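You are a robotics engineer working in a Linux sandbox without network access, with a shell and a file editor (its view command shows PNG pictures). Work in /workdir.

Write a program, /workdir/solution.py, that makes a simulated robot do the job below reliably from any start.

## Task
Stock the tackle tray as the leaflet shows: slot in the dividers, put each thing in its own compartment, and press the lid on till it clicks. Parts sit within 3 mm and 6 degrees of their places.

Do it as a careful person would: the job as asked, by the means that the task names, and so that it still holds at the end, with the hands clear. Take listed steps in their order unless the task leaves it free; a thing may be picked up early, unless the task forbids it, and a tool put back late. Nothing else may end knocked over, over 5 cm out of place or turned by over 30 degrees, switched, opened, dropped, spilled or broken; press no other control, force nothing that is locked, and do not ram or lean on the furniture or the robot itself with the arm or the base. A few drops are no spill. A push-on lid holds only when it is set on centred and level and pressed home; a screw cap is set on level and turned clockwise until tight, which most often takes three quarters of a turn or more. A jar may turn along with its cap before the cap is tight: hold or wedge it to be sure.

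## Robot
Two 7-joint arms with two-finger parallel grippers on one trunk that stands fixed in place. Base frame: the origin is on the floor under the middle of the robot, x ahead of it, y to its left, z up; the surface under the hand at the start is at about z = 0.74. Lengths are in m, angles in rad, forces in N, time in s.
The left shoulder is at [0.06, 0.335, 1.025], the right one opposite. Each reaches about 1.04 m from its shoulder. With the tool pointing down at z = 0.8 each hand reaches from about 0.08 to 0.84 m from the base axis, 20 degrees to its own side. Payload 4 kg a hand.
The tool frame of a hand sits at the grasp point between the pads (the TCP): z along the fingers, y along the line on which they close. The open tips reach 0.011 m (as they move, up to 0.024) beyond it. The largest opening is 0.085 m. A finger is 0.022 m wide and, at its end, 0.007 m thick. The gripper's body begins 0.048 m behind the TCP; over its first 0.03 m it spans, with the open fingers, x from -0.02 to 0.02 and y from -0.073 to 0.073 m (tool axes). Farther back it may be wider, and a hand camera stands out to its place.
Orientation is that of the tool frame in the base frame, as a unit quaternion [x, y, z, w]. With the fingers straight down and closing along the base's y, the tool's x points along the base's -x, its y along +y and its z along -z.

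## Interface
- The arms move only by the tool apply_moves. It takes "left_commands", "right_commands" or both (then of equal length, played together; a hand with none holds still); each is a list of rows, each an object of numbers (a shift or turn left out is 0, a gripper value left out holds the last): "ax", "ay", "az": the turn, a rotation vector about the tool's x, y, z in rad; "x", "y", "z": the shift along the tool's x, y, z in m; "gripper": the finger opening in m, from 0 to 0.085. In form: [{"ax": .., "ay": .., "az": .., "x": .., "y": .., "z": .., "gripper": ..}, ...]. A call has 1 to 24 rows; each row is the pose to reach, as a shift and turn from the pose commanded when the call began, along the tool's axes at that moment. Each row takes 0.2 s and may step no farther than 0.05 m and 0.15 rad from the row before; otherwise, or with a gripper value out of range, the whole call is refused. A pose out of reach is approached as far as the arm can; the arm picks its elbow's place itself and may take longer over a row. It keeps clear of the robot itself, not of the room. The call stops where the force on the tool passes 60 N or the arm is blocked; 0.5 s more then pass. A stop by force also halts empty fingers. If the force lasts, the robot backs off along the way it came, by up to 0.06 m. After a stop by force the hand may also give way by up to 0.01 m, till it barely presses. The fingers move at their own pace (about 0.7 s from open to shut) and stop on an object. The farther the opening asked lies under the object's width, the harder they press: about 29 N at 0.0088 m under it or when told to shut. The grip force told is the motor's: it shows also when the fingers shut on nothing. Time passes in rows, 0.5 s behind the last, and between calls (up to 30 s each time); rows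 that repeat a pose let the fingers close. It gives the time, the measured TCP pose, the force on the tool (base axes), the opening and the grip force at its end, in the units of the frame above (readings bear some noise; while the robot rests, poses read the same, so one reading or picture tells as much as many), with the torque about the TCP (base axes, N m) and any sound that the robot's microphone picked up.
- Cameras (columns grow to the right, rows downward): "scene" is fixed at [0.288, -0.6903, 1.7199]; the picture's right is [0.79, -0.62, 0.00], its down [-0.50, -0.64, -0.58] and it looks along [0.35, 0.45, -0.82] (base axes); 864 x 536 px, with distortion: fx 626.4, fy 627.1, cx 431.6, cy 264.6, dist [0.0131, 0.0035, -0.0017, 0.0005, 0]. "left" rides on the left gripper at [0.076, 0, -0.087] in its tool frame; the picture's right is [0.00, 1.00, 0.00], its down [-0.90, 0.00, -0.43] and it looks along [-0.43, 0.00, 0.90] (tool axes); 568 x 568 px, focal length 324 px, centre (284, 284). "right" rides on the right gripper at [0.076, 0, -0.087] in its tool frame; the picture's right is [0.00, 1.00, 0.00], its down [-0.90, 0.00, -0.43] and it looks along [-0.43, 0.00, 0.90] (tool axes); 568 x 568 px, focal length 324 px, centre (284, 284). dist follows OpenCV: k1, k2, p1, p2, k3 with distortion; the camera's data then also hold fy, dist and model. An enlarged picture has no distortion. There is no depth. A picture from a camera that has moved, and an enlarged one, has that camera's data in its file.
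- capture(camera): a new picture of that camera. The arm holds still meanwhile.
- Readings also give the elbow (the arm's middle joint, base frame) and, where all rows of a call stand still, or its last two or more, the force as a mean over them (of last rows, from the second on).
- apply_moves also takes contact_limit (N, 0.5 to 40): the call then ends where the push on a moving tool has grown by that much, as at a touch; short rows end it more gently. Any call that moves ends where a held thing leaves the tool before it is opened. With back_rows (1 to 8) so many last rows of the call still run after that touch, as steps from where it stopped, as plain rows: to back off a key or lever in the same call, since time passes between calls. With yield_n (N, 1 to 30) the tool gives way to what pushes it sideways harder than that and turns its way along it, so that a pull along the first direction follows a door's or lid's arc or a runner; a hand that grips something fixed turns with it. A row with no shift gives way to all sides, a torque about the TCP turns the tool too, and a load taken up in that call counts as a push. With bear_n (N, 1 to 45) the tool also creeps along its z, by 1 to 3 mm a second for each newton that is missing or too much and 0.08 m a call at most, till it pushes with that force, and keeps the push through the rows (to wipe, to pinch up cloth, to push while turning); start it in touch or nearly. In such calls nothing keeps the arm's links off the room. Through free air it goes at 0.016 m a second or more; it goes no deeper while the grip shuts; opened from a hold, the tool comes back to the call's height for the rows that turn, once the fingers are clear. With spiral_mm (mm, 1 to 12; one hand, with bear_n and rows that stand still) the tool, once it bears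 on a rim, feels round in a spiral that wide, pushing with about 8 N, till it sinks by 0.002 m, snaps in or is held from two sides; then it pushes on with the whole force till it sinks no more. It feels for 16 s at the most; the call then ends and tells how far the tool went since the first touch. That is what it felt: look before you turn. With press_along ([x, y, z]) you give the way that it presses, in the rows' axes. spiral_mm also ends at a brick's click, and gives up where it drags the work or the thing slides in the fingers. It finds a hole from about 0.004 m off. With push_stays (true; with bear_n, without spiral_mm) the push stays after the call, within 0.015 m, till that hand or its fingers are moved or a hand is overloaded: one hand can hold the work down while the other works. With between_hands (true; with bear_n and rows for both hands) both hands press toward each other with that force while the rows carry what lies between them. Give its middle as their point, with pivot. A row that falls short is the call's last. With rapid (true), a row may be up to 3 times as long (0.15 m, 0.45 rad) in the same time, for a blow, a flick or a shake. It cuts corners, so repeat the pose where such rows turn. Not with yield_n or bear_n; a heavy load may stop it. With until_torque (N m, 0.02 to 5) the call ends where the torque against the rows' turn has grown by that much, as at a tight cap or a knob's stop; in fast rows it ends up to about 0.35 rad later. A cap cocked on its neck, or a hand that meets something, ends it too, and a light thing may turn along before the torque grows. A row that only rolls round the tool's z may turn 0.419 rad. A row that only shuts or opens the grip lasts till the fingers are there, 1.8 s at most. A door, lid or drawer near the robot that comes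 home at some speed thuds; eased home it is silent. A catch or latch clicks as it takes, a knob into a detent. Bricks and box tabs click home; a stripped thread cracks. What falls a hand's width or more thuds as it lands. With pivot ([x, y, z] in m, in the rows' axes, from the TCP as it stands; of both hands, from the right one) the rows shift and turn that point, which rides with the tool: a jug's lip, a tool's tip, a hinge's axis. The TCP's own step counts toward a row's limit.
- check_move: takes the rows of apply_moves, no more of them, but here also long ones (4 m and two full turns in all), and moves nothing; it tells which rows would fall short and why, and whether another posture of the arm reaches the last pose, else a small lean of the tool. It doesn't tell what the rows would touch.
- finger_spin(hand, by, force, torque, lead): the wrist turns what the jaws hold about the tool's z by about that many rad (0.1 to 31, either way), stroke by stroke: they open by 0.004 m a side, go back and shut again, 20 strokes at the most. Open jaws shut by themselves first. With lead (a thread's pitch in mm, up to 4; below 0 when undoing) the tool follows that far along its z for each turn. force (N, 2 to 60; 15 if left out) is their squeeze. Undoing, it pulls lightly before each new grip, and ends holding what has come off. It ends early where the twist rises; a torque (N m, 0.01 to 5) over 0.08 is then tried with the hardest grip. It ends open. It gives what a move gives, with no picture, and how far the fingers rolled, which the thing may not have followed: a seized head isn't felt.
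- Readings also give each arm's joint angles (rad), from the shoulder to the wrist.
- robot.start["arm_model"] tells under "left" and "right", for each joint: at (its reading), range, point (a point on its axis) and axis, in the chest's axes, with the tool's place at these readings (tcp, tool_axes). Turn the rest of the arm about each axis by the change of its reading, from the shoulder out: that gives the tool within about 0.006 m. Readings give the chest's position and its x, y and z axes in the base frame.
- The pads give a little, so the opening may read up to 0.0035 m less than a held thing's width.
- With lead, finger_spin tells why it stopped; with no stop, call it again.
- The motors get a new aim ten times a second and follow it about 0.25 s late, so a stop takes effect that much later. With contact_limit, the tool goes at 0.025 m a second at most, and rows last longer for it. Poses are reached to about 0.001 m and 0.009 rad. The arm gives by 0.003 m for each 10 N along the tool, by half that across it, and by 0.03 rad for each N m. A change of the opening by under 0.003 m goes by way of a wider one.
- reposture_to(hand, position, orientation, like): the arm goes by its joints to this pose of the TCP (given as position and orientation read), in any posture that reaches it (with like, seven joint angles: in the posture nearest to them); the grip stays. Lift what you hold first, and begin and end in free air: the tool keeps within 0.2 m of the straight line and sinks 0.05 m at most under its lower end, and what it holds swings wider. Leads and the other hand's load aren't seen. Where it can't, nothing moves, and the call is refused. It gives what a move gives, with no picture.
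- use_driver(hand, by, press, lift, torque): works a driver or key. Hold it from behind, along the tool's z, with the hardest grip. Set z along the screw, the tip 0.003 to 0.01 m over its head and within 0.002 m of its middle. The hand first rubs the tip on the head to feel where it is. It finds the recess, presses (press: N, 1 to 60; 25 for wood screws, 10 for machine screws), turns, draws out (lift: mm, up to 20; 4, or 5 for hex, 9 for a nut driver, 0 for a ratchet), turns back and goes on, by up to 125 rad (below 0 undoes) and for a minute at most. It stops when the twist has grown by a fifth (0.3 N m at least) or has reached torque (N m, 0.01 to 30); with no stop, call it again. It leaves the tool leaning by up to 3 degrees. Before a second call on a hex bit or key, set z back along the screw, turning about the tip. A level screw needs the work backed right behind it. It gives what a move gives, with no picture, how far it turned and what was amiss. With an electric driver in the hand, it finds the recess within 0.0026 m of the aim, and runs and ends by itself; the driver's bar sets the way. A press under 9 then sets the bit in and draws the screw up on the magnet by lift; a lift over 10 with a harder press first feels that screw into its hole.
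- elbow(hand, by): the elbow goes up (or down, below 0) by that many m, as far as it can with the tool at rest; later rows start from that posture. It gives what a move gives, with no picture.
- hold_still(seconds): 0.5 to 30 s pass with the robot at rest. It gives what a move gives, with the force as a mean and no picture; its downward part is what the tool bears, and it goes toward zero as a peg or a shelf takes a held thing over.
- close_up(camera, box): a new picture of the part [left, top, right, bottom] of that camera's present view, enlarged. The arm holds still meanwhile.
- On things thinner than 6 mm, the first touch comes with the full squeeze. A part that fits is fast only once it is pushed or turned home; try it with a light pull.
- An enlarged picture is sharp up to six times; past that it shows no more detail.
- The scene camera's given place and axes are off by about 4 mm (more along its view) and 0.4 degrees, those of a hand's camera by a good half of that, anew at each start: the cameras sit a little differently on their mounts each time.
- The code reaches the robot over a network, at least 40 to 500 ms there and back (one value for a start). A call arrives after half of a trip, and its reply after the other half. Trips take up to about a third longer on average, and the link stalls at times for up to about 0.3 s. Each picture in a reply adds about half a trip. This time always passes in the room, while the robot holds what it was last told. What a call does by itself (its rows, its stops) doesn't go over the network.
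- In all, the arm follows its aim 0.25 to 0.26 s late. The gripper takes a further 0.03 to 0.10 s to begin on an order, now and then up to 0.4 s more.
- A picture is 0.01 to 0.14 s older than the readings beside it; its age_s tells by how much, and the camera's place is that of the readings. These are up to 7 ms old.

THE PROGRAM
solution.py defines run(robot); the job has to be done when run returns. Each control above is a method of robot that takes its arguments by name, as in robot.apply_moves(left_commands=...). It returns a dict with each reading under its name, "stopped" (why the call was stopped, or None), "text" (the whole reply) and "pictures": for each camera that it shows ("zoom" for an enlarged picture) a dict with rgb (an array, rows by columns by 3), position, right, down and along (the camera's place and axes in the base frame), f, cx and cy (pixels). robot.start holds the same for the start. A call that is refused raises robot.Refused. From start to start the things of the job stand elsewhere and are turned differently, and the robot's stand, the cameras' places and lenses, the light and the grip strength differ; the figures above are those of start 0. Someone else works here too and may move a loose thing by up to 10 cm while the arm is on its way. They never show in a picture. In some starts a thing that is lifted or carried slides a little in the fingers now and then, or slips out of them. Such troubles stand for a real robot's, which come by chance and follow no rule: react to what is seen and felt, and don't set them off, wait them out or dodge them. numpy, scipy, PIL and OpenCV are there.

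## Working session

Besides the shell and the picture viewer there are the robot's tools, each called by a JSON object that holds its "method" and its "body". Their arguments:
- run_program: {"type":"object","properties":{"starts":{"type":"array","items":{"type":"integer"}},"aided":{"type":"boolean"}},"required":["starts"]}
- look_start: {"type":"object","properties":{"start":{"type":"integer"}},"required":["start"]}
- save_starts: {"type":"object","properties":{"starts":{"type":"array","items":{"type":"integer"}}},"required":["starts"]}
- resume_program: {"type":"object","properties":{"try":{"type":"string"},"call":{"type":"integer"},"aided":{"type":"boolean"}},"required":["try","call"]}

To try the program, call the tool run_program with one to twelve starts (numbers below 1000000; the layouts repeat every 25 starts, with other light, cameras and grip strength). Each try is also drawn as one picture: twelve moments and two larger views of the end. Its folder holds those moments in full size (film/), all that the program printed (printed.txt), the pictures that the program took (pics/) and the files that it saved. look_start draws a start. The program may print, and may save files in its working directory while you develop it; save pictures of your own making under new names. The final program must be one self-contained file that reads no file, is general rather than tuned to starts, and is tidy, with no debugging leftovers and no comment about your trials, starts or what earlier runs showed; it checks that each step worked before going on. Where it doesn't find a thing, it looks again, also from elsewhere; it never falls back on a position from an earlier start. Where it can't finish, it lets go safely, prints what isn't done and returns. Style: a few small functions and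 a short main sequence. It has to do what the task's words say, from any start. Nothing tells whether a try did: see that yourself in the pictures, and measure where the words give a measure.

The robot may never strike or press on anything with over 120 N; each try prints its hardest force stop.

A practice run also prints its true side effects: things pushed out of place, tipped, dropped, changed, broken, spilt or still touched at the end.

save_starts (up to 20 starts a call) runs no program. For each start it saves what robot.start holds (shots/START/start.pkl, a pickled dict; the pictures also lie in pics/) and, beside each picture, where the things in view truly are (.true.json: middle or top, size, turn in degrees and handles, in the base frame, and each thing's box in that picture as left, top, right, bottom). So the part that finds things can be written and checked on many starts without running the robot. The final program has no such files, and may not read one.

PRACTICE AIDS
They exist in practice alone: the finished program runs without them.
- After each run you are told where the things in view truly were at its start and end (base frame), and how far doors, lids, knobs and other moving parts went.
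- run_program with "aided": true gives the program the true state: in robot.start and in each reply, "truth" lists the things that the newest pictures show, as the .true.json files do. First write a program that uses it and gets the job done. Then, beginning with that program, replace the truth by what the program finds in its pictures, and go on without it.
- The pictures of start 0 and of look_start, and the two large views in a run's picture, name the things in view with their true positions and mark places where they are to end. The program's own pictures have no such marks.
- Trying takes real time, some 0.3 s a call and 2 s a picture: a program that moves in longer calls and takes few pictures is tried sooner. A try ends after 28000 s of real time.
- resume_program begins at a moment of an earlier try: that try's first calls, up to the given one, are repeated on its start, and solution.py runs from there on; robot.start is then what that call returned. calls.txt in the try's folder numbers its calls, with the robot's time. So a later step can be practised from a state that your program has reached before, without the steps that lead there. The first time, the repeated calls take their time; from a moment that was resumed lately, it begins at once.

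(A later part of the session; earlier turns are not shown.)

```bash
cd /workdir && cat src/a_base.py src/dbg.py src/x_full.py src/h_main.py
```

```text
"""Stock the tackle tray as the leaflet shows: dividers, then tackle, then the lid."""
import itertools
from contextlib import suppress
from dataclasses import dataclass

import cv2
import numpy as np
from scipy import ndimage
from scipy.optimize import least_squares
from scipy.spatial import ConvexHull
from scipy.spatial.transform import Rotation

# The robot (lengths in m, angles in rad).
SHOULDER = {"left": np.array([0.06, 0.335, 1.025]), "right": np.array([0.06, -0.335, 1.025])}
WRIST = 0.31                      # from the TCP back to the wrist
STRETCH = (0.30, 0.715)           # usable distances from shoulder to wrist
POSTURE = [-0.58, 0.36, 0.0, 1.65, 0.0, 1.15, 0.0]      # joint angles of a parked arm
CAMERA = np.array([0.076, 0.0, -0.087])
CAMERA_TILT, FOCAL, SIDE = 0.445, 323.8, 568

# Heights of the table, the mat on it and the tray on that.
TABLE = 0.74
MAT = TABLE + 0.010
FLOOR = MAT + 0.004
RIM = MAT + 0.040
TRAVEL = RIM + 0.07

TOLERANCE = np.array([0.003, np.radians(6)])
X, Y, Z = np.eye(3)


class Trouble(Exception):
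    """A step did not go as planned."""


class Slip(Trouble):
    """What a hand held has left it."""


class Short(Trouble):
    """An arm could not reach the pose asked of it."""


# ---------------------------------------------------------------- geometry

def unit(v):
    return v / np.maximum(np.linalg.norm(v, axis=-1, keepdims=True), 1e-12)


def wrap(angle):
    return (angle + np.pi) % (2 * np.pi) - np.pi


def bearing(v):
    return np.arctan2(v[..., 1], v[..., 0])


def turn(vector):
    return Rotation.from_rotvec(vector).as_matrix()


def turn_of(matrix):
    return Rotation.from_matrix(matrix[:3, :3]).as_rotvec()


def swing(a, b):
    """The shortest turn that takes direction a to b, as a rotation vector."""
    axis = np.cross(a, b)
    return unit(axis) * np.arctan2(np.linalg.norm(axis), a @ b)


def frame(position=(0, 0, 0), axes=np.eye(3)):
    """A pose as a 4 x 4 matrix, or a stack of them."""
    pose = np.tile(np.eye(4), np.broadcast_shapes(np.shape(position)[:-1], np.shape(axes)[:-2]) + (1, 1))
    pose[..., :3, :3], pose[..., :3, 3] = axes, position
    return pose


def shifted(pose, by):
    return frame(by) @ pose


def nudged(pose, step):
    """The pose shifted by step[:3] and turned by step[3:], along its own axes."""
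    return pose @ frame(step[:3], turn(step[3:]))


def spun(pose, angle):
    """The pose, or poses, turned on the spot about the vertical."""
    return frame(pose[..., :3, 3], turn(angle * Z) @ pose[..., :3, :3])


def cocked(pose, corner, shift, tilt):
    """The pose tipped about one of its corners and shifted, along its own axes."""
    return pose @ frame(np.add(corner, shift), turn(tilt)) @ frame(np.negative(corner))


def between(a, b):
    """The step that nudges pose a to pose b."""
    relative = np.linalg.inv(a) @ b
    return np.r_[relative[:3, 3], turn_of(relative)]


def apart(a, b):
    """Distance and angle between two poses."""
    return np.linalg.norm(between(a, b).reshape(2, 3), axis=1)


def placed(pose, points):
    return np.asarray(points) @ pose[:3, :3].T + pose[:3, 3]


def attitude(heading, lean=(0, 0, 0)):
    """Tool axes: fingers down and camera toward heading, then all tipped by lean."""
    return turn(lean) @ turn(heading * Z) @ np.diag([1.0, -1.0, -1.0])


def box(low, high):
    return np.array(list(itertools.product(*zip(low, high))), float)


def tip_length(gap):
    """How far the finger tips reach beyond the TCP; they swing on an arc."""
    return np.sqrt(0.057 ** 2 - (gap / 2 - 0.005) ** 2) - 0.0326


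def pinch(point, axes, gap):
    """The tool pose that has the middle of the finger tips at the point."""
    return frame(point - tip_length(gap) * axes[..., 2], axes)


def hand_boxes(gap):
    """Boxes round a hand, in its tool frame: pads, their backs and the links, in pairs; then body and camera."""
    inner, tip = gap / 2, tip_length(gap)
    finger = [box((-0.011, inner, tip - 0.038), (0.011, inner + 0.007, tip)),
              box((-0.007, inner, tip - 0.038), (0.007, inner + 0.014, tip - 0.007)),
              np.r_[box((-0.014, inner, tip - 0.038), (0.014, inner + 0.024, 0))[::2],
                    box((-0.02, inner, -0.048), (0.02, 0.06 + 0.3 * inner, 0))[::2]]]
    return [part * [1, side, 1] for part in finger for side in (1, -1)] + [
        box((-0.038, -0.065, -0.16), (0.038, 0.065, -0.048)), box((-0.06, -0.03, -0.125), (0.1, 0.03, -0.075))]


# ---------------------------------------------------------------- pictures

class View:
    """A hand camera's picture, with the camera's mounting error and colour cast taken out."""

    def __init__(self, picture, arm):
        axes = np.array([picture["right"], picture["down"], picture["along"]]).T
        self.given = frame(picture["position"], turn(turn_of(axes)))
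        self.pose = nudged(self.given, arm.mount)
        self.rgb = picture["rgb"].astype(np.float32) / arm.cast
        self.grey = self.rgb.mean(2)
        self.focal = picture["f"]
        self.centre = np.array([picture["cx"], picture["cy"]]) - 0.5
        self.free = np.ones(self.rgb.shape[:2], np.uint8)
        self.free[max(0, int(self.centre[1] + 0.6 * self.focal)):] = 0
        self.hide(placed(arm.pose, hand_boxes(arm.gap)[:6]))
        self.hide(placed(arm.other.pose, hand_boxes(arm.other.gap)))
        self.free = cv2.erode(self.free, np.ones((int(self.focal / 80) + 3,) * 2), borderValue=0)

    def hide(self, boxes):
        for corners in boxes:
            if placed(np.linalg.inv(self.pose), corners)[:, 2].min() > 0.02:
                cv2.fillConvexPoly(self.free, cv2.convexHull(self.project(corners).astype(np.int32)), 0)

    def project(self, points, camera=None):
        camera = self.pose if camera is None else camera
        local = (points - camera[:3, 3]) @ camera[:3, :3]
        return local[..., :2] / np.maximum(local[..., 2:], 1e-3) * self.focal + self.centre

    def shows(self, points):
        """Which points lie in the picture and not behind a hand."""
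        return sample(self.free, self.project(points)) > 0

    def colours(self, points):
        return sample(self.rgb, self.project(points))


def sample(image, pixels):
    sheet = np.clip(pixels, -9, 9999).astype(np.float32).reshape(len(pixels), -1, 2)
    values = cv2.remap(image, sheet, None, cv2.INTER_LINEAR, borderMode=cv2.BORDER_REPLICATE)
    return values.reshape(pixels.shape[:-1] + image.shape[2:])


class Grid:
    """A level patch of the bench, cut into square cells."""

    def __init__(self, middle, half, cell=0.001):
        self.cell, self.corner = cell, np.asarray(middle[:2]) - half
        self.shape = tuple(np.round(2 * np.broadcast_to(half, 2) / cell).astype(int))

    def points(self, z, cells=None):
        cells = np.moveaxis(np.indices(self.shape), 0, -1) if cells is None else np.asarray(cells)
        return np.concatenate([self.corner + cells * self.cell, np.full(cells.shape[:-1] + (1,), z)], -1)

    def cells(self, points):
        cells = np.round((points[..., :2] - self.corner) / self.cell).astype(np.int32)
        return np.clip(cells, 0, np.array(self.shape, np.int32) - 1)

    def fill(self, image, corners, value):
        return cv2.fillConvexPoly(image, cv2.convexHull(self.cells(corners)[:, ::-1].copy()), float(value))

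    def picture(self, view, z):
        """The view as seen from straight above, true for height z, and where it is valid."""
        points = self.points(z)
        return view.colours(points), view.shows(points)


def find_blobs(view, mask, z, least):
    """Patches of a mask, of that area at least, as if they lay at height z: (pose, length, width, area)."""
    grid = Grid(view.pose[:3, 3], 0.35)
    points = grid.points(z)
    flat = (sample(mask, view.project(points)) > 0.5) & view.shows(points)
    blobs = []
    for contour in cv2.findContours(flat.T.astype(np.uint8), cv2.RETR_EXTERNAL, cv2.CHAIN_APPROX_SIMPLE)[0]:
        area = cv2.contourArea(contour) * grid.cell ** 2
        if area > least:
            middle, sides, angle = cv2.minAreaRect(contour)
            pose = frame(grid.points(z, middle), turn(np.radians(angle + 90 * (sides[1] > sides[0])) * Z))
            blobs.append((pose, (max(sides) + 1) * grid.cell, (min(sides) + 1) * grid.cell, area))
    return blobs


def find_pattern(grid, response, z, points, yaws):
    """The level pose at which the pattern of points best matches a response map, and how well."""
    half = np.linalg.norm(points[:, :2], axis=1).max() + 0.01
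    patch, best = Grid((0, 0), half, grid.cell), (-1.0, None)
    response = np.pad(cv2.GaussianBlur(response.astype(np.float32), (0, 0), 1), patch.shape[0] // 2)
    for yaw in yaws:
        pattern = np.zeros(patch.shape, np.float32)
        pattern[tuple(patch.cells(points @ turn(yaw * Z).T).T)] = 1
        match = cv2.matchTemplate(response, pattern / pattern.sum(), cv2.TM_CCORR)
        if match.max() > best[0]:
            best = match.max(), frame(grid.points(z, np.unravel_index(match.argmax(), match.shape)), turn(yaw * Z))
    return best[::-1]


def find_edges(view, image, points, inward, reach):
    """Search across an outline for its edges; inward holds its normals in the picture.

    A grey image has to grow brighter inward; in a colour image any change counts.
    Gives the edges' pixels and strengths."""
    scale = view.focal / np.linalg.norm(points.mean(0) - view.pose[:3, 3])
    span = max(2.0, reach * scale) + 1
    steps = np.arange(-span, span, 0.5)
    lines = view.project(points)[:, None] + inward[:, None] * steps[:, None]
    along = inward[:, None, ::-1] * [-1, 1]
    profile = np.mean([sample(image, lines + k * along) for k in (-2, -1, 0, 1, 2)], axis=0)
    slope = 2 * ndimage.gaussian_filter1d(profile, 1.5, axis=1, order=1, mode="nearest")
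    slope = slope if slope.ndim == 2 else np.linalg.norm(slope, axis=2)
    peak = 1 + (slope * (1 - 0.6 * (steps / span) ** 2))[:, 1:-1].argmax(1)
    before, top, after = (slope[np.arange(len(peak)), peak + k] for k in (-1, 0, 1))
    offset = steps[peak] + 0.5 * np.clip(0.5 * (before - after) / np.minimum(before - 2 * top + after, -1e-9), -1, 1)
    return view.project(points) + inward * offset[:, None], top * view.shows(points)


def along_lines(lines, spacing):
    """Points along lines given as (start, end), and the lines' directions there."""
    rows = []
    for start, end in np.array(lines, float):
        count = max(2, round(np.linalg.norm(end - start) / spacing))
        rows += [(point, unit(end - start)) for point in np.linspace(start, end, count)]
    return np.moveaxis(np.array(rows), 1, 0)


def match_strips(view, image, pose, strips, width, reach, least):
    """Pair the middles of level, bright strips with the picture: (view, points, pixels, normals)."""
    points, along = strips
    aside = np.cross(Z, along) * width / 2
    here = view.project(placed(pose, points))
    normal = unit(view.project(placed(pose, points + 1e-3 * along)) - here)[:, ::-1] * [1, -1]
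    (one, rise), (other, fall) = (find_edges(view, image, placed(pose, points - k * aside), k * normal, reach) for k in (1, -1))
    expected = ((view.project(placed(pose, points + 2 * aside)) - here) * normal).sum(1)
    good = (np.minimum(rise, fall) > least) & (abs(((other - one) * normal).sum(1) - expected) < 1.5 + 0.3 * expected)
    return view, points[good], (one + other)[good] / 2, normal[good]


def outline(view, pose, shape, count=100):
    """Points evenly round a convex shape's silhouette, and the inward normals in the picture."""
    pixels = view.project(placed(pose, shape))
    hull = cv2.convexHull(pixels.astype(np.float32), returnPoints=False)[:, 0]
    hull = np.r_[hull, hull[0]]
    sides = np.diff(pixels[hull], axis=0)
    run = np.r_[0, np.cumsum(np.linalg.norm(sides, axis=1))]
    at = (np.arange(count) + 0.5) / count * run[-1]
    points = np.stack([np.interp(at, run, shape[hull, k]) for k in range(3)], 1)
    return points, unit(sides[np.searchsorted(run, at) - 1])[:, ::-1] * [-1, 1]


def match_outline(view, image, pose, shape, reach, least):
    points, normal = outline(view, pose, shape)
    pixels, strength = find_edges(view, image, placed(pose, points), normal, reach)
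    return view, points[strength > least], pixels[strength > least], normal[strength > least]


def misfit(matches, pose, mount=None):
    """How far, in mm, each matched point lies from its edge."""
    parts = []
    for view, points, pixels, normal in matches:
        camera = view.pose if mount is None else nudged(view.given, mount)
        points = placed(pose, points)
        size = 1000 * np.linalg.norm(points - view.pose[:3, 3], axis=1) / view.focal
        parts.append(((view.project(points, camera) - pixels) * normal).sum(1) * size)
    return np.concatenate(parts)


def solve(errors, leeway, reach):
    """Robust least squares for a step whose entries are expected to be of about the size leeway."""
    leeway, scale = np.asarray(leeway, float), 250 * reach

    def softened(x):
        e = errors(x * leeway) / scale
        return np.r_[np.sign(e) * np.sqrt(np.log1p(e * e)), x]

    return least_squares(softened, np.zeros(len(leeway)), method="lm", max_nfev=12 * len(leeway), xtol=1e-4).x * leeway


def fit_pose(match, views, pose, leeway, reaches):
    """Draw a pose onto the edges that match() finds; gives it and the number of points that fit."""
    for reach in reaches:
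        matches = [match(view, pose, reach) for view in views]
        pose = nudged(pose, solve(lambda step: misfit(matches, nudged(pose, step)), leeway, reach))
    return pose, (abs(misfit(matches, pose)) < 0.6).sum() / len(views)


# ---------------------------------------------------------------- arms

class Arm:
    def __init__(self, robot, side):
        self.robot, self.side, self.shoulder, self.other = robot, side, SHOULDER[side], None
        self.mount, self.cast = np.zeros(6), np.ones(3, np.float32)
        self.read(robot.start)
        self.aim = self.pose
        self.taken_at = self.opening = None       # the tool's pose and opening as it took what it holds

    def read(self, reply):
        self.reply = reply
        self.pose = frame(reply[self.side + "_position"], Rotation.from_quat(reply[self.side + "_orientation"]).as_matrix())
        self.gap = reply[self.side + "_finger_gap"]
        self.force = np.array(reply[self.side + "_contact_force"])

    def wrist(self, pose):
        """The wrist's place, from the shoulder."""
        return pose[..., :3, 3] - WRIST * pose[..., :3, 2] - self.shoulder

    def roll(self, pose):
        """About how far the wrist is rolled: the tool's heading, counted from straight out."""
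        heading = np.arctan2(pose[..., 1, 0] + pose[..., 0, 1], pose[..., 0, 0] - pose[..., 1, 1])
        return wrap(heading - bearing(self.wrist(pose)))

    def angles(self, pose, roll=0.0):
        """Heading and lean of a tool pose, the heading unwound so that the wrist is rolled by about roll."""
        return np.r_[bearing(self.wrist(pose)) + roll + wrap(self.roll(pose) - roll), swing(-Z, pose[:3, 2])]

    def reaches(self, pose):
        stretch = np.linalg.norm(self.wrist(pose), axis=-1)
        return (STRETCH[0] < stretch) & (stretch < STRETCH[1]) & (abs(self.roll(pose)) < 2.6)

    def serves(self, pose):
        """Whether the arm reaches the pose and the way down to it."""
        return self.reaches(pose) & self.reaches(shifted(pose, (TRAVEL - pose[..., 2, 3:]) * Z))

    def path(self, goals, pace):
        """Poses, a row apart, that lead through the goals without winding the wrist past its stop."""
        roll = self.reply[self.side + "_joint angles"][6] * (0.5 if self.side == "right" else -0.5)
        here, poses = np.r_[self.aim[:3, 3], self.angles(self.aim, roll)], []
        for goal in goals:
            there = np.r_[goal[:3, 3], self.angles(goal)]
            way = there - here
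            rows = int(max(np.linalg.norm(way[:3]) / pace, (abs(way[3]) + np.linalg.norm(way[4:])) / min(0.145, 25 * pace))) + 1
            poses += [frame(s[:3], attitude(s[3], s[4:])) for s in np.linspace(here, there, rows + 1)[1:]]
            here = there
        return poses

    def play(self, poses, gap=None, **options):
        """Send poses as rows; tells whether they all ran without a stop."""
        for first in range(0, len(poses), 24):
            part = poses[first:first + 24]
            rows = [dict(zip(("x", "y", "z", "ax", "ay", "az"), between(self.aim, pose).tolist())) for pose in part]
            if gap is not None:
                rows[0]["gripper"] = float(gap)
            self.read(self.robot.apply_moves(**{self.side + "_commands": rows}, **options))
            if "out of reach" in self.reply["text"] and (apart(self.pose, part[-1]) > (0.003, 0.02)).any() and not self.reply["stopped"]:
                self.aim = self.pose
                print('  short',extra(self),self.reply[self.side + "_joint angles"])
                raise Short(f"the {self.side} arm fell short")
            if self.reply["stopped"]:
                self.aim = self.pose
                if "left the tool" in self.reply["stopped"]:
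                    self.taken_at = None
                    raise Slip("what was held slipped out")
                return False
            self.aim = part[-1]
        return True

    def move(self, *goals, gap=None, pace=0.04, rest=1):
        if not self.play(self.path(goals, pace) + [goals[-1]] * rest, gap):
            raise Trouble(self.reply["stopped"])

    def feel(self, *goals, limit=4.0, pace=0.005):
        """Move gently until something is touched; tells whether the last goal was reached."""
        return self.play(self.path(goals, pace), contact_limit=limit)

    def travel(self, goal, gap=None):
        """Rise, cross above everything on the bench and come to the goal."""
        if (apart(self.aim, goal) < 1e-4).all():
            return
        over = [shifted(pose, (TRAVEL - pose[2, 3]) * Z) for pose in (self.aim, goal) if pose[2, 3] < TRAVEL]
        if self.aim[2, 3] < TRAVEL - 0.01 and gap is not None:
            self.move(over.pop(0), rest=0)
        self.move(*over, goal, gap=gap)

    def home_in(self, goal, within=0.0006):
        """Work off the little that friction leaves between the tool and its goal."""
        for _ in range(4):
            self.aim = self.pose
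            if np.linalg.norm((self.pose - goal)[:2, 3]) < within:
                return
            self.move(goal, pace=0.005)

    def grip(self, gap):
        self.play([self.aim] * 2, gap)

    def take(self, goal, width):
        """Go the last of the way by touch and shut the fingers on something of that width."""
        if not self.feel(goal):
            self.move(nudged(self.aim, [0, 0, -0.002, 0, 0, 0]))
            if apart(self.pose, goal)[0] > 0.009:
                raise Trouble("the fingers met something")
        self.opening = self.gap
        self.grip(0)
        self.aim = self.taken_at = self.pose
        if not 0.7 * width - 0.002 < self.gap < width + 0.004:
            raise Trouble("the fingers took no proper hold")

    def release(self, gap):
        """Open the fingers that far and draw them back."""
        self.grip(gap)
        print('  released',gap,self.gap)
        self.taken_at = None
        back = nudged(self.aim, [0, 0, -0.015, 0, 0, 0])
        self.move(back, shifted(back, 0.025 * Z), pace=0.006, rest=0)

    def put_back(self):
        """Set down whatever is still held where it was taken."""
        if self.taken_at is not None and self.gap > 0.001:
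            if apart(self.pose, self.taken_at)[0] > 0.003:
                self.travel(shifted(self.taken_at, 0.03 * Z))
                self.feel(self.taken_at)
            self.release(self.opening)
        self.taken_at = None

    def flipped(self):
        """Whether the wrist has gone over into its other posture, in which it cannot roll freely."""
        angles = self.reply[self.side + "_joint angles"]
        return abs(angles[4]) > 1.9 or angles[5] < 0

    def park(self):
        spot = self.shoulder * [0, 1.7, 0] + [0.42, 0, 0.98]
        axes = attitude(bearing(spot - self.shoulder))
        with suppress(Short):
            self.travel(frame(spot, axes))
        if self.flipped() or apart(self.pose, frame(spot, axes))[1] > 0.05:
            print('  REPOSTURE',self.side,self.reply[self.side + "_joint angles"])
            self.read(self.robot.reposture_to(hand=self.side, position=spot.tolist(), like=POSTURE,
                                              orientation=Rotation.from_matrix(axes).as_quat().tolist()))
            self.aim = self.pose

    def snap(self, point=None, size=None):
        """A picture from where the hand is; enlarged to a field of that size round the point, if given."""
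        if point is None:
            return View(self.robot.capture(camera=self.side)["pictures"][self.side], self)
        local = turn(CAMERA_TILT * Y) @ (placed(np.linalg.inv(self.pose), point) - CAMERA)
        half = int(np.clip(FOCAL * size / 2 * np.linalg.norm(local) / local[2] ** 2, 48, SIDE / 2))
        column, row = np.clip(SIDE / 2 + FOCAL * np.array([local[1], -local[0]]) / local[2], half, SIDE - half).astype(int).tolist()
        reply = self.robot.close_up(camera=self.side, box=[column - half, row - half, column + half, row + half])
        return View(reply["pictures"]["zoom"], self)

    def face(self, point, distance, twist=0.0, slant=0.0):
        """Point the camera at the point, slanting that much from the vertical along the heading.

        The heading is twist from straight out. Where reach demands it, the hand leans."""
        if self.flipped():
            self.park()
        out = unit((point - self.shoulder) * [1, 1, 0])
        for lean in sorted(np.arange(-1.2, 0.6, 0.04), key=abs):
            axes = turn(lean * np.cross(Z, out)) @ attitude(bearing(out) + twist) @ turn((CAMERA_TILT + slant) * Y)
            sight = axes @ turn(-CAMERA_TILT * Y) @ Z
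            near = point - axes @ CAMERA
            pose = frame(near - sight * max(distance, (near[2] - TRAVEL) / sight[2]), axes)
            if self.reaches(pose):
                return self.travel(pose, gap=0.085)
        raise Trouble(f"the {self.side} arm cannot look there")


# ---- debug
import pickle, time
LOG=[]
def keep(tag,v,**k):
    d=dict(v.__dict__);d['rgb']=d['grey']=None;d['free']=cv2.imencode('.png',v.free)[1];d['raw']=cv2.imencode('.png',v.raw)[1];LOG.append((tag,d,k))
_vi=View.__init__
def _init(self,picture,arm):
    _vi(self,picture,arm);self.raw=picture['rgb'];self.tool=arm.pose;self.gap=arm.gap;self.other=(arm.other.pose,arm.other.gap);self.cast=arm.cast.copy();self.side=arm.side;self.n=len(LOG);self.t=arm.reply['t'];keep('v',self)
View.__init__=_init
np.set_printoptions(suppress=True,linewidth=200,precision=2)
def show(p): return f"{np.round(p[:3,3]*1e3,1)} {np.round(np.degrees(turn_of(p)),2)}"
def extra(arm): return [l[:150] for l in arm.reply['text'].split('\n') if not l.startswith(('left_','right_','t:','chest')) and 'joints allow' not in l and 'as was asked' not in l]
import builtins
_out=open('out.txt','w')
COUNT=[0]
class Abort(Exception): pass
def print(*a):
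    builtins.print(*a,file=_out,flush=True)
    if str(a[0]).startswith(('Trouble','  leaflet')):
        COUNT[0]+=1
        if COUNT[0]>LIMITS[0]: raise Abort()
LIMITS=[10,2400,3600]
T0=time.time();SPENT={}
def clock(): return f"wall {time.time()-T0:.0f} cpu {time.process_time():.0f} "+' '.join(f'{k[:5]} {n}/{s:.0f}' for k,(n,s) in SPENT.items())
class Timed:
    def __init__(s,robot): s.robot=robot;s.start=robot.start;s.Refused=robot.Refused
    def __getattr__(s,k):
        def f(**kw):
            t=time.time();r=getattr(s.robot,k)(**kw);n,x=SPENT.get(k,(0,0));SPENT[k]=(n+1,x+time.time()-t)
            if 'heard' in r['text']: print('  HEARD',[l for l in r['text'].split('\n') if 'heard' in l],r.get('t'))
            if r.get('t',0)>LIMITS[1] or time.time()-T0>LIMITS[2]: raise Abort()
            return r
        return f
NOTES=[]
def note(tag,name,views,pose): NOTES.append((tag,name,[v.n for v in views],pose))
def tilt(p): return np.degrees(np.arccos(np.clip(p[2,2],-1,1)))
def att(p): return f"{np.round(p[:3,3]*1e3)} {np.round(Rotation.from_matrix(p[:3,:3]@attitude(0)).as_euler('ZXY',degrees=True))}"
_run=run
def run(robot):
  try: _run(Timed(robot))
  except Abort: print('ABORT')
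  except Exception:
    import traceback;print(traceback.format_exc())
  finally: print('END',clock());pickle.dump((LOG,NOTES),open('log.pkl','wb'))
# ---------------------------------------------------------------- the job

def do_job(bench):
    """Work through the leaflet's steps; gives what is left undone."""
    if not bench.attempt(bench.calibrate):
        return "the dividers, the tackle and the lid"
    for count, (lane, slot) in enumerate(SLOTS):
        if not bench.attempt(slot_divider, bench, lane, slot):
            return f"{len(SLOTS) - count} of the dividers, the tackle and the lid"
    tackle = Tackle(bench)
    stock(tackle)
    if missing := [thing.name for thing in tackle.things if not thing.done]:
        return f"the {', the '.join(missing)} and the lid"
    return None if bench.attempt(close_lid, bench) else "the lid"


def run(robot):
    bench = Bench(robot)
    undone = do_job(bench)
    bench.attempt(bench.withdraw)
    print(f"Not done: {undone}." if undone else "The tray is stocked and its lid has clicked on.")
```

```bash
cd /workdir && cat src/b_tray.py src/c_div.py src/d_shape.py
```

```text
# ---------------------------------------------------------------- the tray
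# Its frame lies in the middle of its rim: x across the lanes, away from the robot; y along them.

TRAY_HALF = np.array([0.0925, 0.1375])
TRAY_RIM = box((*-TRAY_HALF, 0), (*TRAY_HALF, 0))
WALL, LANE, SLOT = 0.0025, 0.06083, 0.045
WALLS_X, ENDS_Y = LANE * np.array([-1.5, -0.5, 0.5, 1.5]), (TRAY_HALF[1] - WALL / 2) * np.array([-1, 1])
WALL_TOPS = along_lines([[(x, (k + 0.2) * SLOT, 0), (x, (k + 0.8) * SLOT, 0)] for x in WALLS_X for k in range(-3, 3)]
                        + [[(x - 0.024, y, 0), (x + 0.024, y, 0)] for x in (-LANE, 0, LANE) for y in ENDS_Y], 0.004)
RIB_TOPS = along_lines([[(x + side * 0.0255, y, -0.001), (x + side * 0.028, y, -0.001)] for x in (-LANE, 0, LANE)
                        for side in (-1, 1) for y in np.add.outer(SLOT * np.arange(-2, 3), [-0.0032, 0.0032]).flat], 1)
RIBS = np.array([box((x - 0.0058, y - 0.004, 0), (x + 0.0058, y + 0.004, 0)) for x in WALLS_X for y in SLOT * np.arange(-2, 3)])
LEVEL = np.array([0.01, 0.01, 0, 0, 0, 0.05])


def match_ribs(view, pose, reach):
    return match_strips(view, view.grey, pose, RIB_TOPS, 0.0013, reach, 4)


def match_tray(view, pose, reach):
    walls = match_strips(view, view.grey, pose, WALL_TOPS, WALL, reach, 4)
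    if reach > 0.0025:
        return walls
    return view, *(np.concatenate(pair) for pair in zip(walls[1:], match_ribs(view, pose, reach)[1:]))


def spot_tray(view):
    """Roughly where the tray is: its wall tops make a ladder of thin white lines."""
    grid = Grid(view.pose[:3, 3], 0.4, 0.002)
    image, valid = grid.picture(view, RIM)
    thin = cv2.morphologyEx(image.min(2), cv2.MORPH_TOPHAT, np.ones((5, 5)))
    pose, score = find_pattern(grid, np.minimum(thin / 50, 1) * valid, RIM, WALL_TOPS[0], np.radians(np.arange(-45, 46, 1.5)))
    return pose if score > 0.2 else None


def find_tray(arm):
    for spot in ((0.66, -0.2), (0.66, -0.4), (0.66, 0.0), (0.5, -0.2)):
        arm.face(np.array([*spot, RIM]), 0.36, slant=-0.25)
        view = arm.snap()
        tray = spot_tray(view)
        if tray is not None:
            return tray
    raise Trouble("the tray was not found")


def calibrate(arm, views, tray, leeway):
    """Find the camera's mounting error and colour cast, and the tray, from views of the tray."""
    loose = [0.01] * 3 + [0.02] * 3
    poses = [fit_pose(match_tray, [view], tray, loose, (0.008, 0.004, 0.002))[0] for view in views]
    matches = [match_tray(view, pose, 0.001) for view, pose in zip(views, poses)]
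    for reach in (0.01, 0.003, 0.001):
        step = solve(lambda s: misfit(matches, nudged(tray, s[:6]), arm.mount + s[6:]), [*leeway, *loose], reach)
        tray, arm.mount = nudged(tray, step[:6]), arm.mount + step[6:]
    errors = abs(misfit(matches, tray, arm.mount))
    print('  calibrated',len(errors),np.median(errors),show(tray),clock())
    if len(errors) < 150 or np.median(errors) > 0.4:
        raise Trouble(f"the {arm.side} camera's views of the tray disagree")
    white = np.median(views[-1].colours(placed(tray, Grid((0, 0.07), 0.05, 0.004).points(0))), axis=(0, 1))
    arm.cast = arm.cast * white / white.mean()
    return tray


def circle_tray(arm, tray):
    views = []
    for twist, slant, y in ((1.4, -0.3, 0.07), (0, -0.3, -0.07), (0, 0.2, 0.07), (-1.4, -0.3, 0.07)):
        point = placed(tray, (-0.02, y, 0))
        arm.face(point, 0.2, twist, slant)
        views.append(arm.snap(point, 0.2))
    return views


class Bench:
    """The two arms and what is known of the tray."""

    def __init__(self, robot):
        self.left, self.right = Arm(robot, "left"), Arm(robot, "right")
        self.left.other, self.right.other = self.right, self.left
        self.tray, self.rack, self.upset, self.mishaps = None, [], False, 0

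    def calibrate(self):
        self.left.park()
        tray = find_tray(self.right)
        self.tray = calibrate(self.right, circle_tray(self.right, tray), tray, LEVEL)
        self.right.park()
        calibrate(self.left, circle_tray(self.left, self.tray), self.tray, LEVEL)

    def watch(self, arm):
        """Hold the arm's camera on the tray from its own side, out of the other arm's way."""
        side = np.sign(arm.shoulder[1])
        point = np.round(self.tray[:3, 3] + 0.06 * side * Y, 2)
        arm.face(point, 0.42, side * np.pi / 2 - bearing(point - arm.shoulder), -0.95)

    def make_way(self, arm, point):
        """Take the other arm out of the way of work at the point."""
        if np.sign(arm.other.shoulder[1]) * (point[1] - self.tray[1, 3]) > TRAY_HALF[1]:
            arm.other.park()
        else:
            self.watch(arm.other)

    def arm_for(self, point):
        """The arm nearer to the point, with the other out of its way."""
        arm = self.left if point[1] > 0.14 or np.linalg.norm((point - self.right.shoulder)[:2]) > 0.8 else self.right
        self.make_way(arm, point)
        return arm

    def refit_tray(self, *views):
        """The tray's pose near the known one. Its ribs show whether it is right along the lanes, too."""
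        fits = []
        for shift in sorted(0.003 * np.arange(-3, 4), key=abs):
            tray, _ = fit_pose(match_tray, views, self.tray @ frame(shift * Y), LEVEL, (0.006, 0.002, 0.001))
            ribs = misfit([match_ribs(view, tray, 0.001) for view in views], tray)
            share = (abs(ribs) < 0.6).sum() / max(8, sum(view.shows(placed(tray, RIB_TOPS[0])).sum() for view in views))
            if share > 0.75:
                return tray
            fits.append((share, tray))
        share, tray = max(fits, key=lambda fit: fit[0])
        print('  RIBS',[v.n for v in views],[round(float(f[0]),2) for f in fits])
        if share < 0.62:
            raise Trouble("the tray is not where it was")
        return tray

    def two_views(self, arm, point, size):
        """Enlarged views of a point over the tray from both hands, made to agree on where the tray is."""
        self.watch(arm.other)
        self.tray = self.refit_tray(arm.snap())
        views = [arm.snap(point, size), arm.other.snap(point, max(size, 0.15))]
        views[1].pose = self.tray @ np.linalg.inv(self.refit_tray(views[1])) @ views[1].pose
        return views

    def recover(self):
        """After a mishap: empty the hands and look where the tray is."""
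        self.withdraw()
        if self.tray is not None:
            self.tray = find_tray(self.right)
            self.right.face(self.tray[:3, 3], 0.25, slant=-0.2)
            self.tray = self.refit_tray(self.right.snap())

    def attempt(self, step, *arguments, tries=4):
        """Do a step, recovering and trying again if it fails; tells whether it worked."""
        for _ in range(tries):
            try:
                if self.upset:
                    self.recover()
                self.upset = False
                step(*arguments)
                return True
            except (Trouble, self.left.robot.Refused) as trouble:
                print(f"Trouble: {trouble}.",'at',self.left.pose[:3,3]*1e3,self.right.pose[:3,3]*1e3,'t',max(self.left.reply['t'],self.right.reply['t']))
                self.upset, self.mishaps = True, self.mishaps + 1
        return False

    def withdraw(self):
        for arm in (self.left, self.right):
            arm.put_back()
            arm.park()

    def in_tray(self, pose, margin=0.0):
        return (abs(between(self.tray, pose)[:2]) < TRAY_HALF + margin).all()


# ---------------------------------------------------------------- dividers

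DIVIDER_HALF = np.array([0.02865, 0.001, 0.017])
DIVIDER = box(-DIVIDER_HALF, DIVIDER_HALF)
DIVIDER_TOP = along_lines([[(-0.026, 0, 0.017), (0.026, 0, 0.017)]], 0.002)
HOLDER = box((-0.021, -0.011, 0), (0.021, 0.011, 0))                                   # in which one stands in the rack
SLOTS = [(-1, 2), (-1, 1), (0, 1), (-1, 0), (1, 0), (-1, -1), (0, -1), (-1, -2)]      # lane, slot


def orange(rgb):
    red, green, blue = np.moveaxis(cv2.GaussianBlur(rgb, (0, 0), 0.8), -1, 0)
    return ((red > 2.0 * green + 4) & (red > 2.5 * blue) & (green > blue + 0.05 * red)).astype(np.float32)


def match_divider(view, pose, reach):
    if reach > 0.001:
        return match_outline(view, orange(view.rgb), pose, DIVIDER, reach, 0.15)
    return match_outline(view, view.rgb, pose, DIVIDER, reach, 4)


def match_divider_top(view, pose, reach):
    return match_strips(view, view.rgb[..., 0].copy(), pose, DIVIDER_TOP, 0.002, reach, 2)


def spot_dividers(bench, view, z):
    """Rough poses of the dividers that stand outside the tray."""
    return [frame(pose[:3, 3] * [1, 1, 0] + (MAT + DIVIDER_HALF[2]) * Z, turn(wrap(2 * bearing(pose[:, 0])) / 2 * Z))
            for pose, length, _, _ in find_blobs(view, orange(view.rgb), z, 3e-5) if 0.045 < length < 0.09 and not bench.in_tray(pose)]


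def fit_divider_top(view, pose):
    pose, count = fit_pose(match_divider_top, [view], pose, LEVEL, (0.005, 0.002))
    return pose if count > 12 else None


def find_divider(bench):
    arm = bench.right
    for x, y in ((-0.17, 0), (-0.17, -0.2), (-0.17, 0.1)):
        arm.face(placed(bench.tray, (x, y, 0)), 0.22, slant=-0.2)
        view = arm.snap()
        for rough in sorted(spot_dividers(bench, view, MAT + 0.022), key=lambda pose: -pose[1, 3]):
            pose = fit_divider_top(view, rough)
            if pose is not None:
                return pose
    raise Trouble("no divider was found")


def take_divider(bench, place):
    """Pinch a divider's top, leaning as reach to its place demands; gives the tool's pose in the divider's frame."""
    arm = bench.right
    holds = pinch(0.003 * Z, attitude(0, np.outer(np.arange(0, 0.6, 0.03), -Y)), 0)
    hold = holds[arm.reaches(shifted(bench.tray @ place @ holds, 0.07 * Z)).argmax()]
    pose = find_divider(bench)
    arm.travel(shifted(pose @ hold, 0.04 * Z), gap=0.016)
    pose = fit_divider_top(arm.snap(pose[:3, 3], 0.09), pose)
    if pose is None:
        raise Trouble("the divider is not where it was")
    bench.rack.append(pose)
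    arm.move(shifted(pose @ hold, 0.02 * Z))
    arm.home_in(shifted(pose @ hold, 0.02 * Z))
    arm.take(pose @ hold, 2 * DIVIDER_HALF[1])
    print('  took',show(pose),round(arm.gap*1e3,1),between(pose@hold,arm.pose)*1e3)
    return hold


def insert_divider(bench, place, hold):
    """Dip one corner into its groove, level the divider so that the other follows, and push it to the floor."""
    arm = bench.right

    def at(x, z, tilt=0.0):
        return cocked(bench.tray @ place, -DIVIDER_HALF * [1, 0, 1], (x, 0, z), -tilt * Y) @ hold

    arm.travel(at(0.0012, 0.052, 0.14))
    for _ in range(6):
        arm.move(at(0.0012, 0.052, 0.14), at(0.0012, 0.042, 0.14), pace=0.005)
        views = bench.two_views(arm, arm.pose[:3, 3] - 0.025 * Z, 0.1)
        pose, count = fit_pose(match_divider, views[1:], arm.pose @ np.linalg.inv(hold),
                               [0.005, 0.0001, 0.005, 0.002, 0.1, 0.002], (0.008, 0.004, 0.002, 0.0006, 0.0006))
        print('  in hand',between(arm.pose @ np.linalg.inv(hold),pose)*1e3,count,'tray',show(bench.tray))
        if count < 40:
            raise Trouble("the divider is not in the fingers")
        hold = np.linalg.inv(pose) @ arm.pose
        arm.home_in(at(0.0012, 0.04, 0.14))
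        if (arm.feel(at(0.0012, 0.04, 0.14), at(0.0012, 0.0325, 0.14), limit=3, pace=0.001)
                and arm.feel(at(-0.001, 0.0325, 0.14), at(-0.0012, 0.031), at(-0.0007, 0.025), limit=6, pace=0.001)):
            for limit in (8, 15):
                arm.feel(at(-0.0007, -0.005), limit=limit, pace=0.003)
                print('  seat',(arm.pose-at(0,0))[:3,3]*1e3,extra(arm))
                if (arm.pose - at(0, 0))[2, 3] < 0.0015 + limit / 15000:
                    return arm.release(0.012)
        print('  BLOCKED',(arm.pose-at(0,0))[:3,3]*1e3,extra(arm))
        arm.move(shifted(arm.aim, (at(0, 0.045) - arm.aim)[2, 3] * Z), pace=0.005, rest=0)
    raise Trouble("the divider does not go into its slot")


def slot_divider(bench, lane, slot):
    place = frame((lane * LANE, slot * SLOT, FLOOR + DIVIDER_HALF[2] - RIM))
    print('divider',lane,slot)
    bench.watch(bench.left)
    insert_divider(bench, place, take_divider(bench, place))
    view = bench.right.snap()
    bench.tray = bench.refit_tray(view)
    pose = fit_divider_top(view, bench.tray @ place)
    print('  check',view.n,None if pose is None else between(bench.tray @ place,pose)*1e3)
    if pose is None or (apart(pose, bench.tray @ place) > TOLERANCE).any():
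        raise Trouble("the divider does not stand in its slot")


# ---------------------------------------------------------------- what things look like

# A paint's direction in the plane of log(red/green) and log(blue/green), its spread (degrees) and least strength.
HUES = {"red": (-5, 14, 0.45), "pink": (34, 23, 0.3), "blue": (100, 62, 0.38), "yellow": (-84, 18, 0.45), "teal": (155, 20, 0.3),
        "green": (-138, 24, 0.48), "orange": (-38, 17, 0.75), "mat": (-148, 40, 0.12), "wood": (-42, 25, 0.25)}


def soft(value):
    return np.clip(0.5 + value, 0, 1).astype(np.float32)


def morph(image, operation, size):
    size = int(size) // 2 * 2 + 1
    return cv2.morphologyEx(image, operation, cv2.getStructuringElement(cv2.MORPH_ELLIPSE, (size, size)))


def paint_map(rgb, paint, scale):
    """How much each pixel looks like the paint, from 0 to 1; scale is in pixels per mm."""
    logs = np.log(cv2.GaussianBlur(rgb, (0, 0), max(0.6, 0.25 * scale)) + 6)
    light, chroma = logs.max(2), logs[..., 0] - logs[..., 1] + 1j * (logs[..., 2] - logs[..., 1])
    if paint in HUES:
        hue, spread, least = HUES[paint]
        chroma = chroma * np.exp(-1j * np.radians(hue))
        likeness = soft(3 * (chroma.real / least - 1)) * soft((spread - abs(np.angle(chroma, deg=True))) / 6)
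        return morph(likeness, cv2.MORPH_CLOSE, 3 * scale)
    if paint == "spot":
        return soft(morph(light, cv2.MORPH_BLACKHAT, 5 * scale) - 0.6)
    if paint == "brass":
        golden = np.maximum(-chroma.imag - 0.9 * abs(chroma.real), 0)
        return morph(soft(7 * morph(golden, cv2.MORPH_TOPHAT, 3 * scale) - 1), cv2.MORPH_DILATE, 3 * scale)
    grey = soft((0.16 - abs(chroma - 0.02 - 0.02j)) / 0.12)
    light = light - np.median(light)
    if paint == "lead":
        return 0.6 * grey + 0.4 * soft(-2.5 * light - 0.6)
    return np.maximum(grey * soft(2 * light + 1), soft(3 * (logs.min(2) - np.median(logs.max(2))) - 0.5))


def lathe(profile, sides=24):
    """Corners of a body turned about z, from its profile of (z, radius) in mm."""
    angles = np.arange(sides) * 2 * np.pi / sides
    return 1e-3 * np.array([(r * np.cos(a), r * np.sin(a), z) for z, r in profile for a in angles])


def ball(radius):
    return lathe([(radius * np.cos(a), radius * np.sin(a)) for a in np.linspace(0.15, np.pi - 0.15, 11)])


def skin(corners, count):
    """Samples of a convex body's surface: rows of point and normal, the normal as long as the sample's area."""
    middle, half = (corners.max(0) + corners.min(0)) / 2, np.ptp(corners, axis=0) / 2
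    z, angle = np.linspace(1, -1, 2 * count + 1)[1::2], 2.39996 * np.arange(count)
    rays = half * np.c_[np.sqrt(1 - z * z) * np.cos(angle), np.sqrt(1 - z * z) * np.sin(angle), z]
    planes = ConvexHull(corners - middle).equations
    nearness = rays @ planes[:, :3].T / -planes[:, 3]
    normals, reach = planes[nearness.argmax(1), :3], 1 / nearness.max(1, keepdims=True)
    areas = 4 * np.pi / count * half.prod() * reach ** 2 / (rays * normals).sum(1, keepdims=True)
    return np.c_[middle + rays * reach, normals * areas]


@dataclass
class Shape:
    """A thing in its own frame, as it is to lie in the tray: z up, and x along it toward its head."""
    hull: np.ndarray
    patches: list                 # (paint, surface samples, weight); paint None is the thing's own colour
    grip: np.ndarray              # where the fingers take it
    depth: float                  # how far their tips go past that point
    width: float                  # across the fingers
    opening: float                # at which the fingers let it go without wedging in its lane
    steady: bool                  # whether it rights itself from a slight tilt
    round: bool = True


def lure(profile, thickness, spot, bill, grip, depth, opening):
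    """A lure on its flank, with a white belly and bill toward y and a dark spot on either side."""
    radius = max(ring[1] for ring in profile)
    hull = lathe(profile, 16)[:, ::-1] * [1, 1, thickness / 2 / radius]
    body, dot = skin(hull, 600), skin(ball(1) * spot[2:], 40)
    belly = unit(body[:, 4:])[:, 0]
    dot = dot[dot[:, 2] > 0] + 1e-3 * np.array([*spot[:2], 0.48 * thickness, 0, 0, 0])
    plate = 1e-3 * np.array([(x, y + side, z * up) for x, y, z in bill for side in (-0.7, 0.7) for up in (-1, 1)])
    patches = [(None, body[belly < 0.7], 1), ("white", body[belly > 0.8], 1), ("white", skin(plate, 60), 2),
               ("spot", np.r_[dot, dot * [1, 1, -1, 1, 1, -1]], 12)]
    return Shape(hull, patches, grip * X, depth, 2e-3 * radius, opening, steady=thickness < 1.5 * radius, round=False)


def bobber():
    body, button = skin(ball(14.5), 500), skin(ball(3.3) + 0.0145 * Z, 120)
    patches = [(None, body[:250], 1), ("white", body[250:], 0.5), ("white", button[:45], 4)]
    return Shape(ball(14.5), patches, grip=0 * Z, depth=0.005, width=0.029, opening=0.030, steady=False)


def sinker():
    hull = lathe([(-10, 8.5), (-8.7, 9.9), (-7, 10.4), (0, 9.2), (7, 7.2), (13.5, 3.3)])
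    patches = [(None, skin(hull, 400), 1), ("brass", skin(ball(2) + 0.016 * Z, 40), 8)]
    return Shape(hull, patches, grip=-0.002 * Z, depth=0.007, width=0.0205, opening=0.025, steady=True)


def pot():
    cap, body = lathe([(4.2, 16.45), (10, 16.45), (10.8, 15.8)]), lathe([(-11, 15.3), (4.2, 15.8)])
    top, rest = skin(cap, 600), skin(body, 400)
    patches = [(None, top[unit(top[:, 3:])[:, 2] > -0.5], 1), ("white", rest[unit(rest[:, 3:])[:, 2] < 0.5], 0.5)]
    return Shape(np.r_[cap, body], patches, grip=0.01 * Z, depth=0.004, width=0.033, opening=0.037, steady=True)


MINNOW = lure([(-52, 1.6), (-38, 4.8), (-28, 6.5), (-18, 7.8), (-8, 8.8), (6, 9.5), (22, 9), (32, 7.9), (42, 5.6), (49, 1.8)],
              16.4, (14.3, -1.9, 2.3, 1.2, 0.1), [(46.3, 3.5, 3.3), (55.3, 8, 5.2)], grip=0.004, depth=0.0065, opening=0.023)
CRANKBAIT = lure([(-31.6, 2), (-18, 7.5), (-8, 10.8), (0, 12.5), (6, 13), (12, 12.3), (17, 10.5), (22, 7.3), (25.5, 2.5)],
                 18, (5.7, -2.7, 1.4, 1.8, 0.1), [(23.7, 4.7, 4), (33.2, 9.3, 7)], grip=0.0135, depth=0.0045, opening=0.028)
BOBBER, SINKER, POT = bobber(), sinker(), pot()


class Evidence:
    """What one view says for and against poses of a shape near a point."""

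    def __init__(self, view, shape, colour, point):
        self.shape, self.inverse, self.focal = shape, np.linalg.inv(view.pose), np.float32(view.focal)
        scale = 1e-3 * view.focal / np.linalg.norm(point - view.pose[:3, 3])
        length = int(1e3 * np.ptp(shape.hull, axis=0).max() * scale)
        side = length + int(70 * scale)
        corner = np.round(view.project(point) - side / 2)
        window = np.indices((side, side)).T + corner
        rgb, free = sample(view.rgb, window), sample(view.free, window).astype(np.float32)
        self.centre, self.patches = (view.centre - corner).astype(np.float32), []
        for paint, samples, weight in shape.patches:
            likeness = paint_map(rgb, paint or colour, scale)
            likeness = (likeness - np.maximum(0.4, cv2.blur(likeness, (2 * length,) * 2))) * free
            self.patches.append((cv2.GaussianBlur(weight * likeness, (0, 0), 0.4 * scale), samples.astype(np.float32)))
        logs = cv2.GaussianBlur(np.log(rgb + 10), (0, 0), max(0.7, 0.4 * scale))
        slope = np.stack(np.gradient(logs, axis=(1, 0)), -1) * scale
        slope = np.take_along_axis(slope, (slope ** 2).sum(3, keepdims=True).argmax(2, keepdims=True), 2)[:, :, 0]
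        self.slope = (slope / (np.linalg.norm(slope, axis=2, keepdims=True) + 0.15) * free[..., None]).astype(np.float32)

    def pixels(self, local, points):
        points = points.astype(np.float32) @ local[:, :3, :3].transpose(0, 2, 1) + local[:, None, :3, 3]
        return points[..., :2] * (self.focal / points[..., 2:]) + self.centre

    def agreement(self, poses):
        """For each pose, how well the paints and the outline agree with the view; each is about 1 at best."""
        local = (self.inverse @ poses).astype(np.float32)
        eye = -unit((local[:, None, :3, 3] @ local[:, :3, :3])[:, 0])
        paint = sum((sample(likeness, self.pixels(local, samples[:, :3])) * np.maximum(eye @ samples[:, 3:].T, 0)).sum(1)
                    for likeness, samples in self.patches)
        hull = self.pixels(local, self.shape.hull)
        rim = np.take_along_axis(hull, (COMPASS @ hull.transpose(0, 2, 1)).argmax(2)[..., None], 1)
        sides = np.roll(rim, -1, 1) - rim
        edge = sum(abs((sample(self.slope, rim + k * sides)[..., ::-1] * sides) @ np.float32([1, -1])).sum(1) for k in (0.17, 0.5, 0.83))
        return paint / (0.45 * np.ptp(self.shape.hull, axis=0)[:2].prod()), edge / (2.2 * np.linalg.norm(sides, axis=2).sum(1))


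COMPASS = np.float32([(np.cos(a), np.sin(a)) for a in np.arange(32) * np.pi / 16])
CHANCE = np.random.default_rng(0)


def jiggled(poses, spread, count):
    """So many random variations of each pose, most of them small."""
    steps = CHANCE.normal(size=(len(poses) * count, 6)) * CHANCE.random((len(poses) * count, 6)) ** 2 * spread
    return np.repeat(poses, count, 0) @ frame(steps[:, :3], turn(steps[:, 3:]))


def search(views, shape, colour, poses, spread, prior, rounds=30):
    """Climb from the poses to the one that agrees best with the views; gives it and its agreement with each."""
    evidence = [Evidence(view, shape, colour, poses[:, :3, 3].mean(0)) for view in views]

    def merit(poses):
        return np.mean([sum(one.agreement(poses)) for one in evidence], axis=0) / 2 - prior(poses)

    values = merit(poses)
    for part in np.linspace(0, 1, rounds):
        keep = np.argsort(-values)[:int(40 * 0.06 ** part)]
        poses, values, count = poses[keep], values[keep], 240 // len(keep)
        tried = jiggled(poses, np.multiply(spread, 0.15 ** part), count)
        merits = merit(tried)
        best = merits.reshape(-1, count).argmax(1) + count * np.arange(len(keep))
        better = merits[best] > values
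        poses[better], values[better] = tried[best[better]], merits[best[better]]
    pose = poses[values.argmax()]
    return pose, np.array([one.agreement(pose[None]) for one in evidence])[..., 0]


def foot(shape, poses):
    """The height of a shape's lowest point."""
    return poses[..., 2, 3] + (poses[..., 2, :3] @ shape.hull.T).min(-1)


def search_lying(views, shape, colour, point, ground=(TABLE, FLOOR), rounds=30):
    """The pose of a thing that lies near the point, any way up, on ground between two heights."""
    count = 1200
    rolls = CHANCE.uniform(-np.pi, np.pi, (count, 1)) * (np.arange(count)[:, None] % 3 > 0)
    poses = frame(point + CHANCE.normal(size=(count, 3)) * 0.005, turn(CHANCE.uniform(-np.pi, np.pi, (count, 1)) * Z) @ turn(rolls * X))
    poses[:, 2, 3] += CHANCE.uniform(*ground, count) - foot(shape, poses)
    steadiness = 0.05 if shape.steady and np.ptp(ground) < 0.002 else 0.01

    def prior(poses):
        height, tilt = foot(shape, poses), np.arccos(np.clip(poses[:, 2, 2], -1, 1))
        afloat = abs(height - np.clip(height, ground[0] - 0.001, ground[1] + 0.001))
        return np.minimum(30 * afloat, 0.25) + steadiness * np.minimum(tilt / 0.12, 1)

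    return search(views, shape, colour, poses, [0.005] * 3 + [0.6, 0.3, 0.3], prior, rounds)
```

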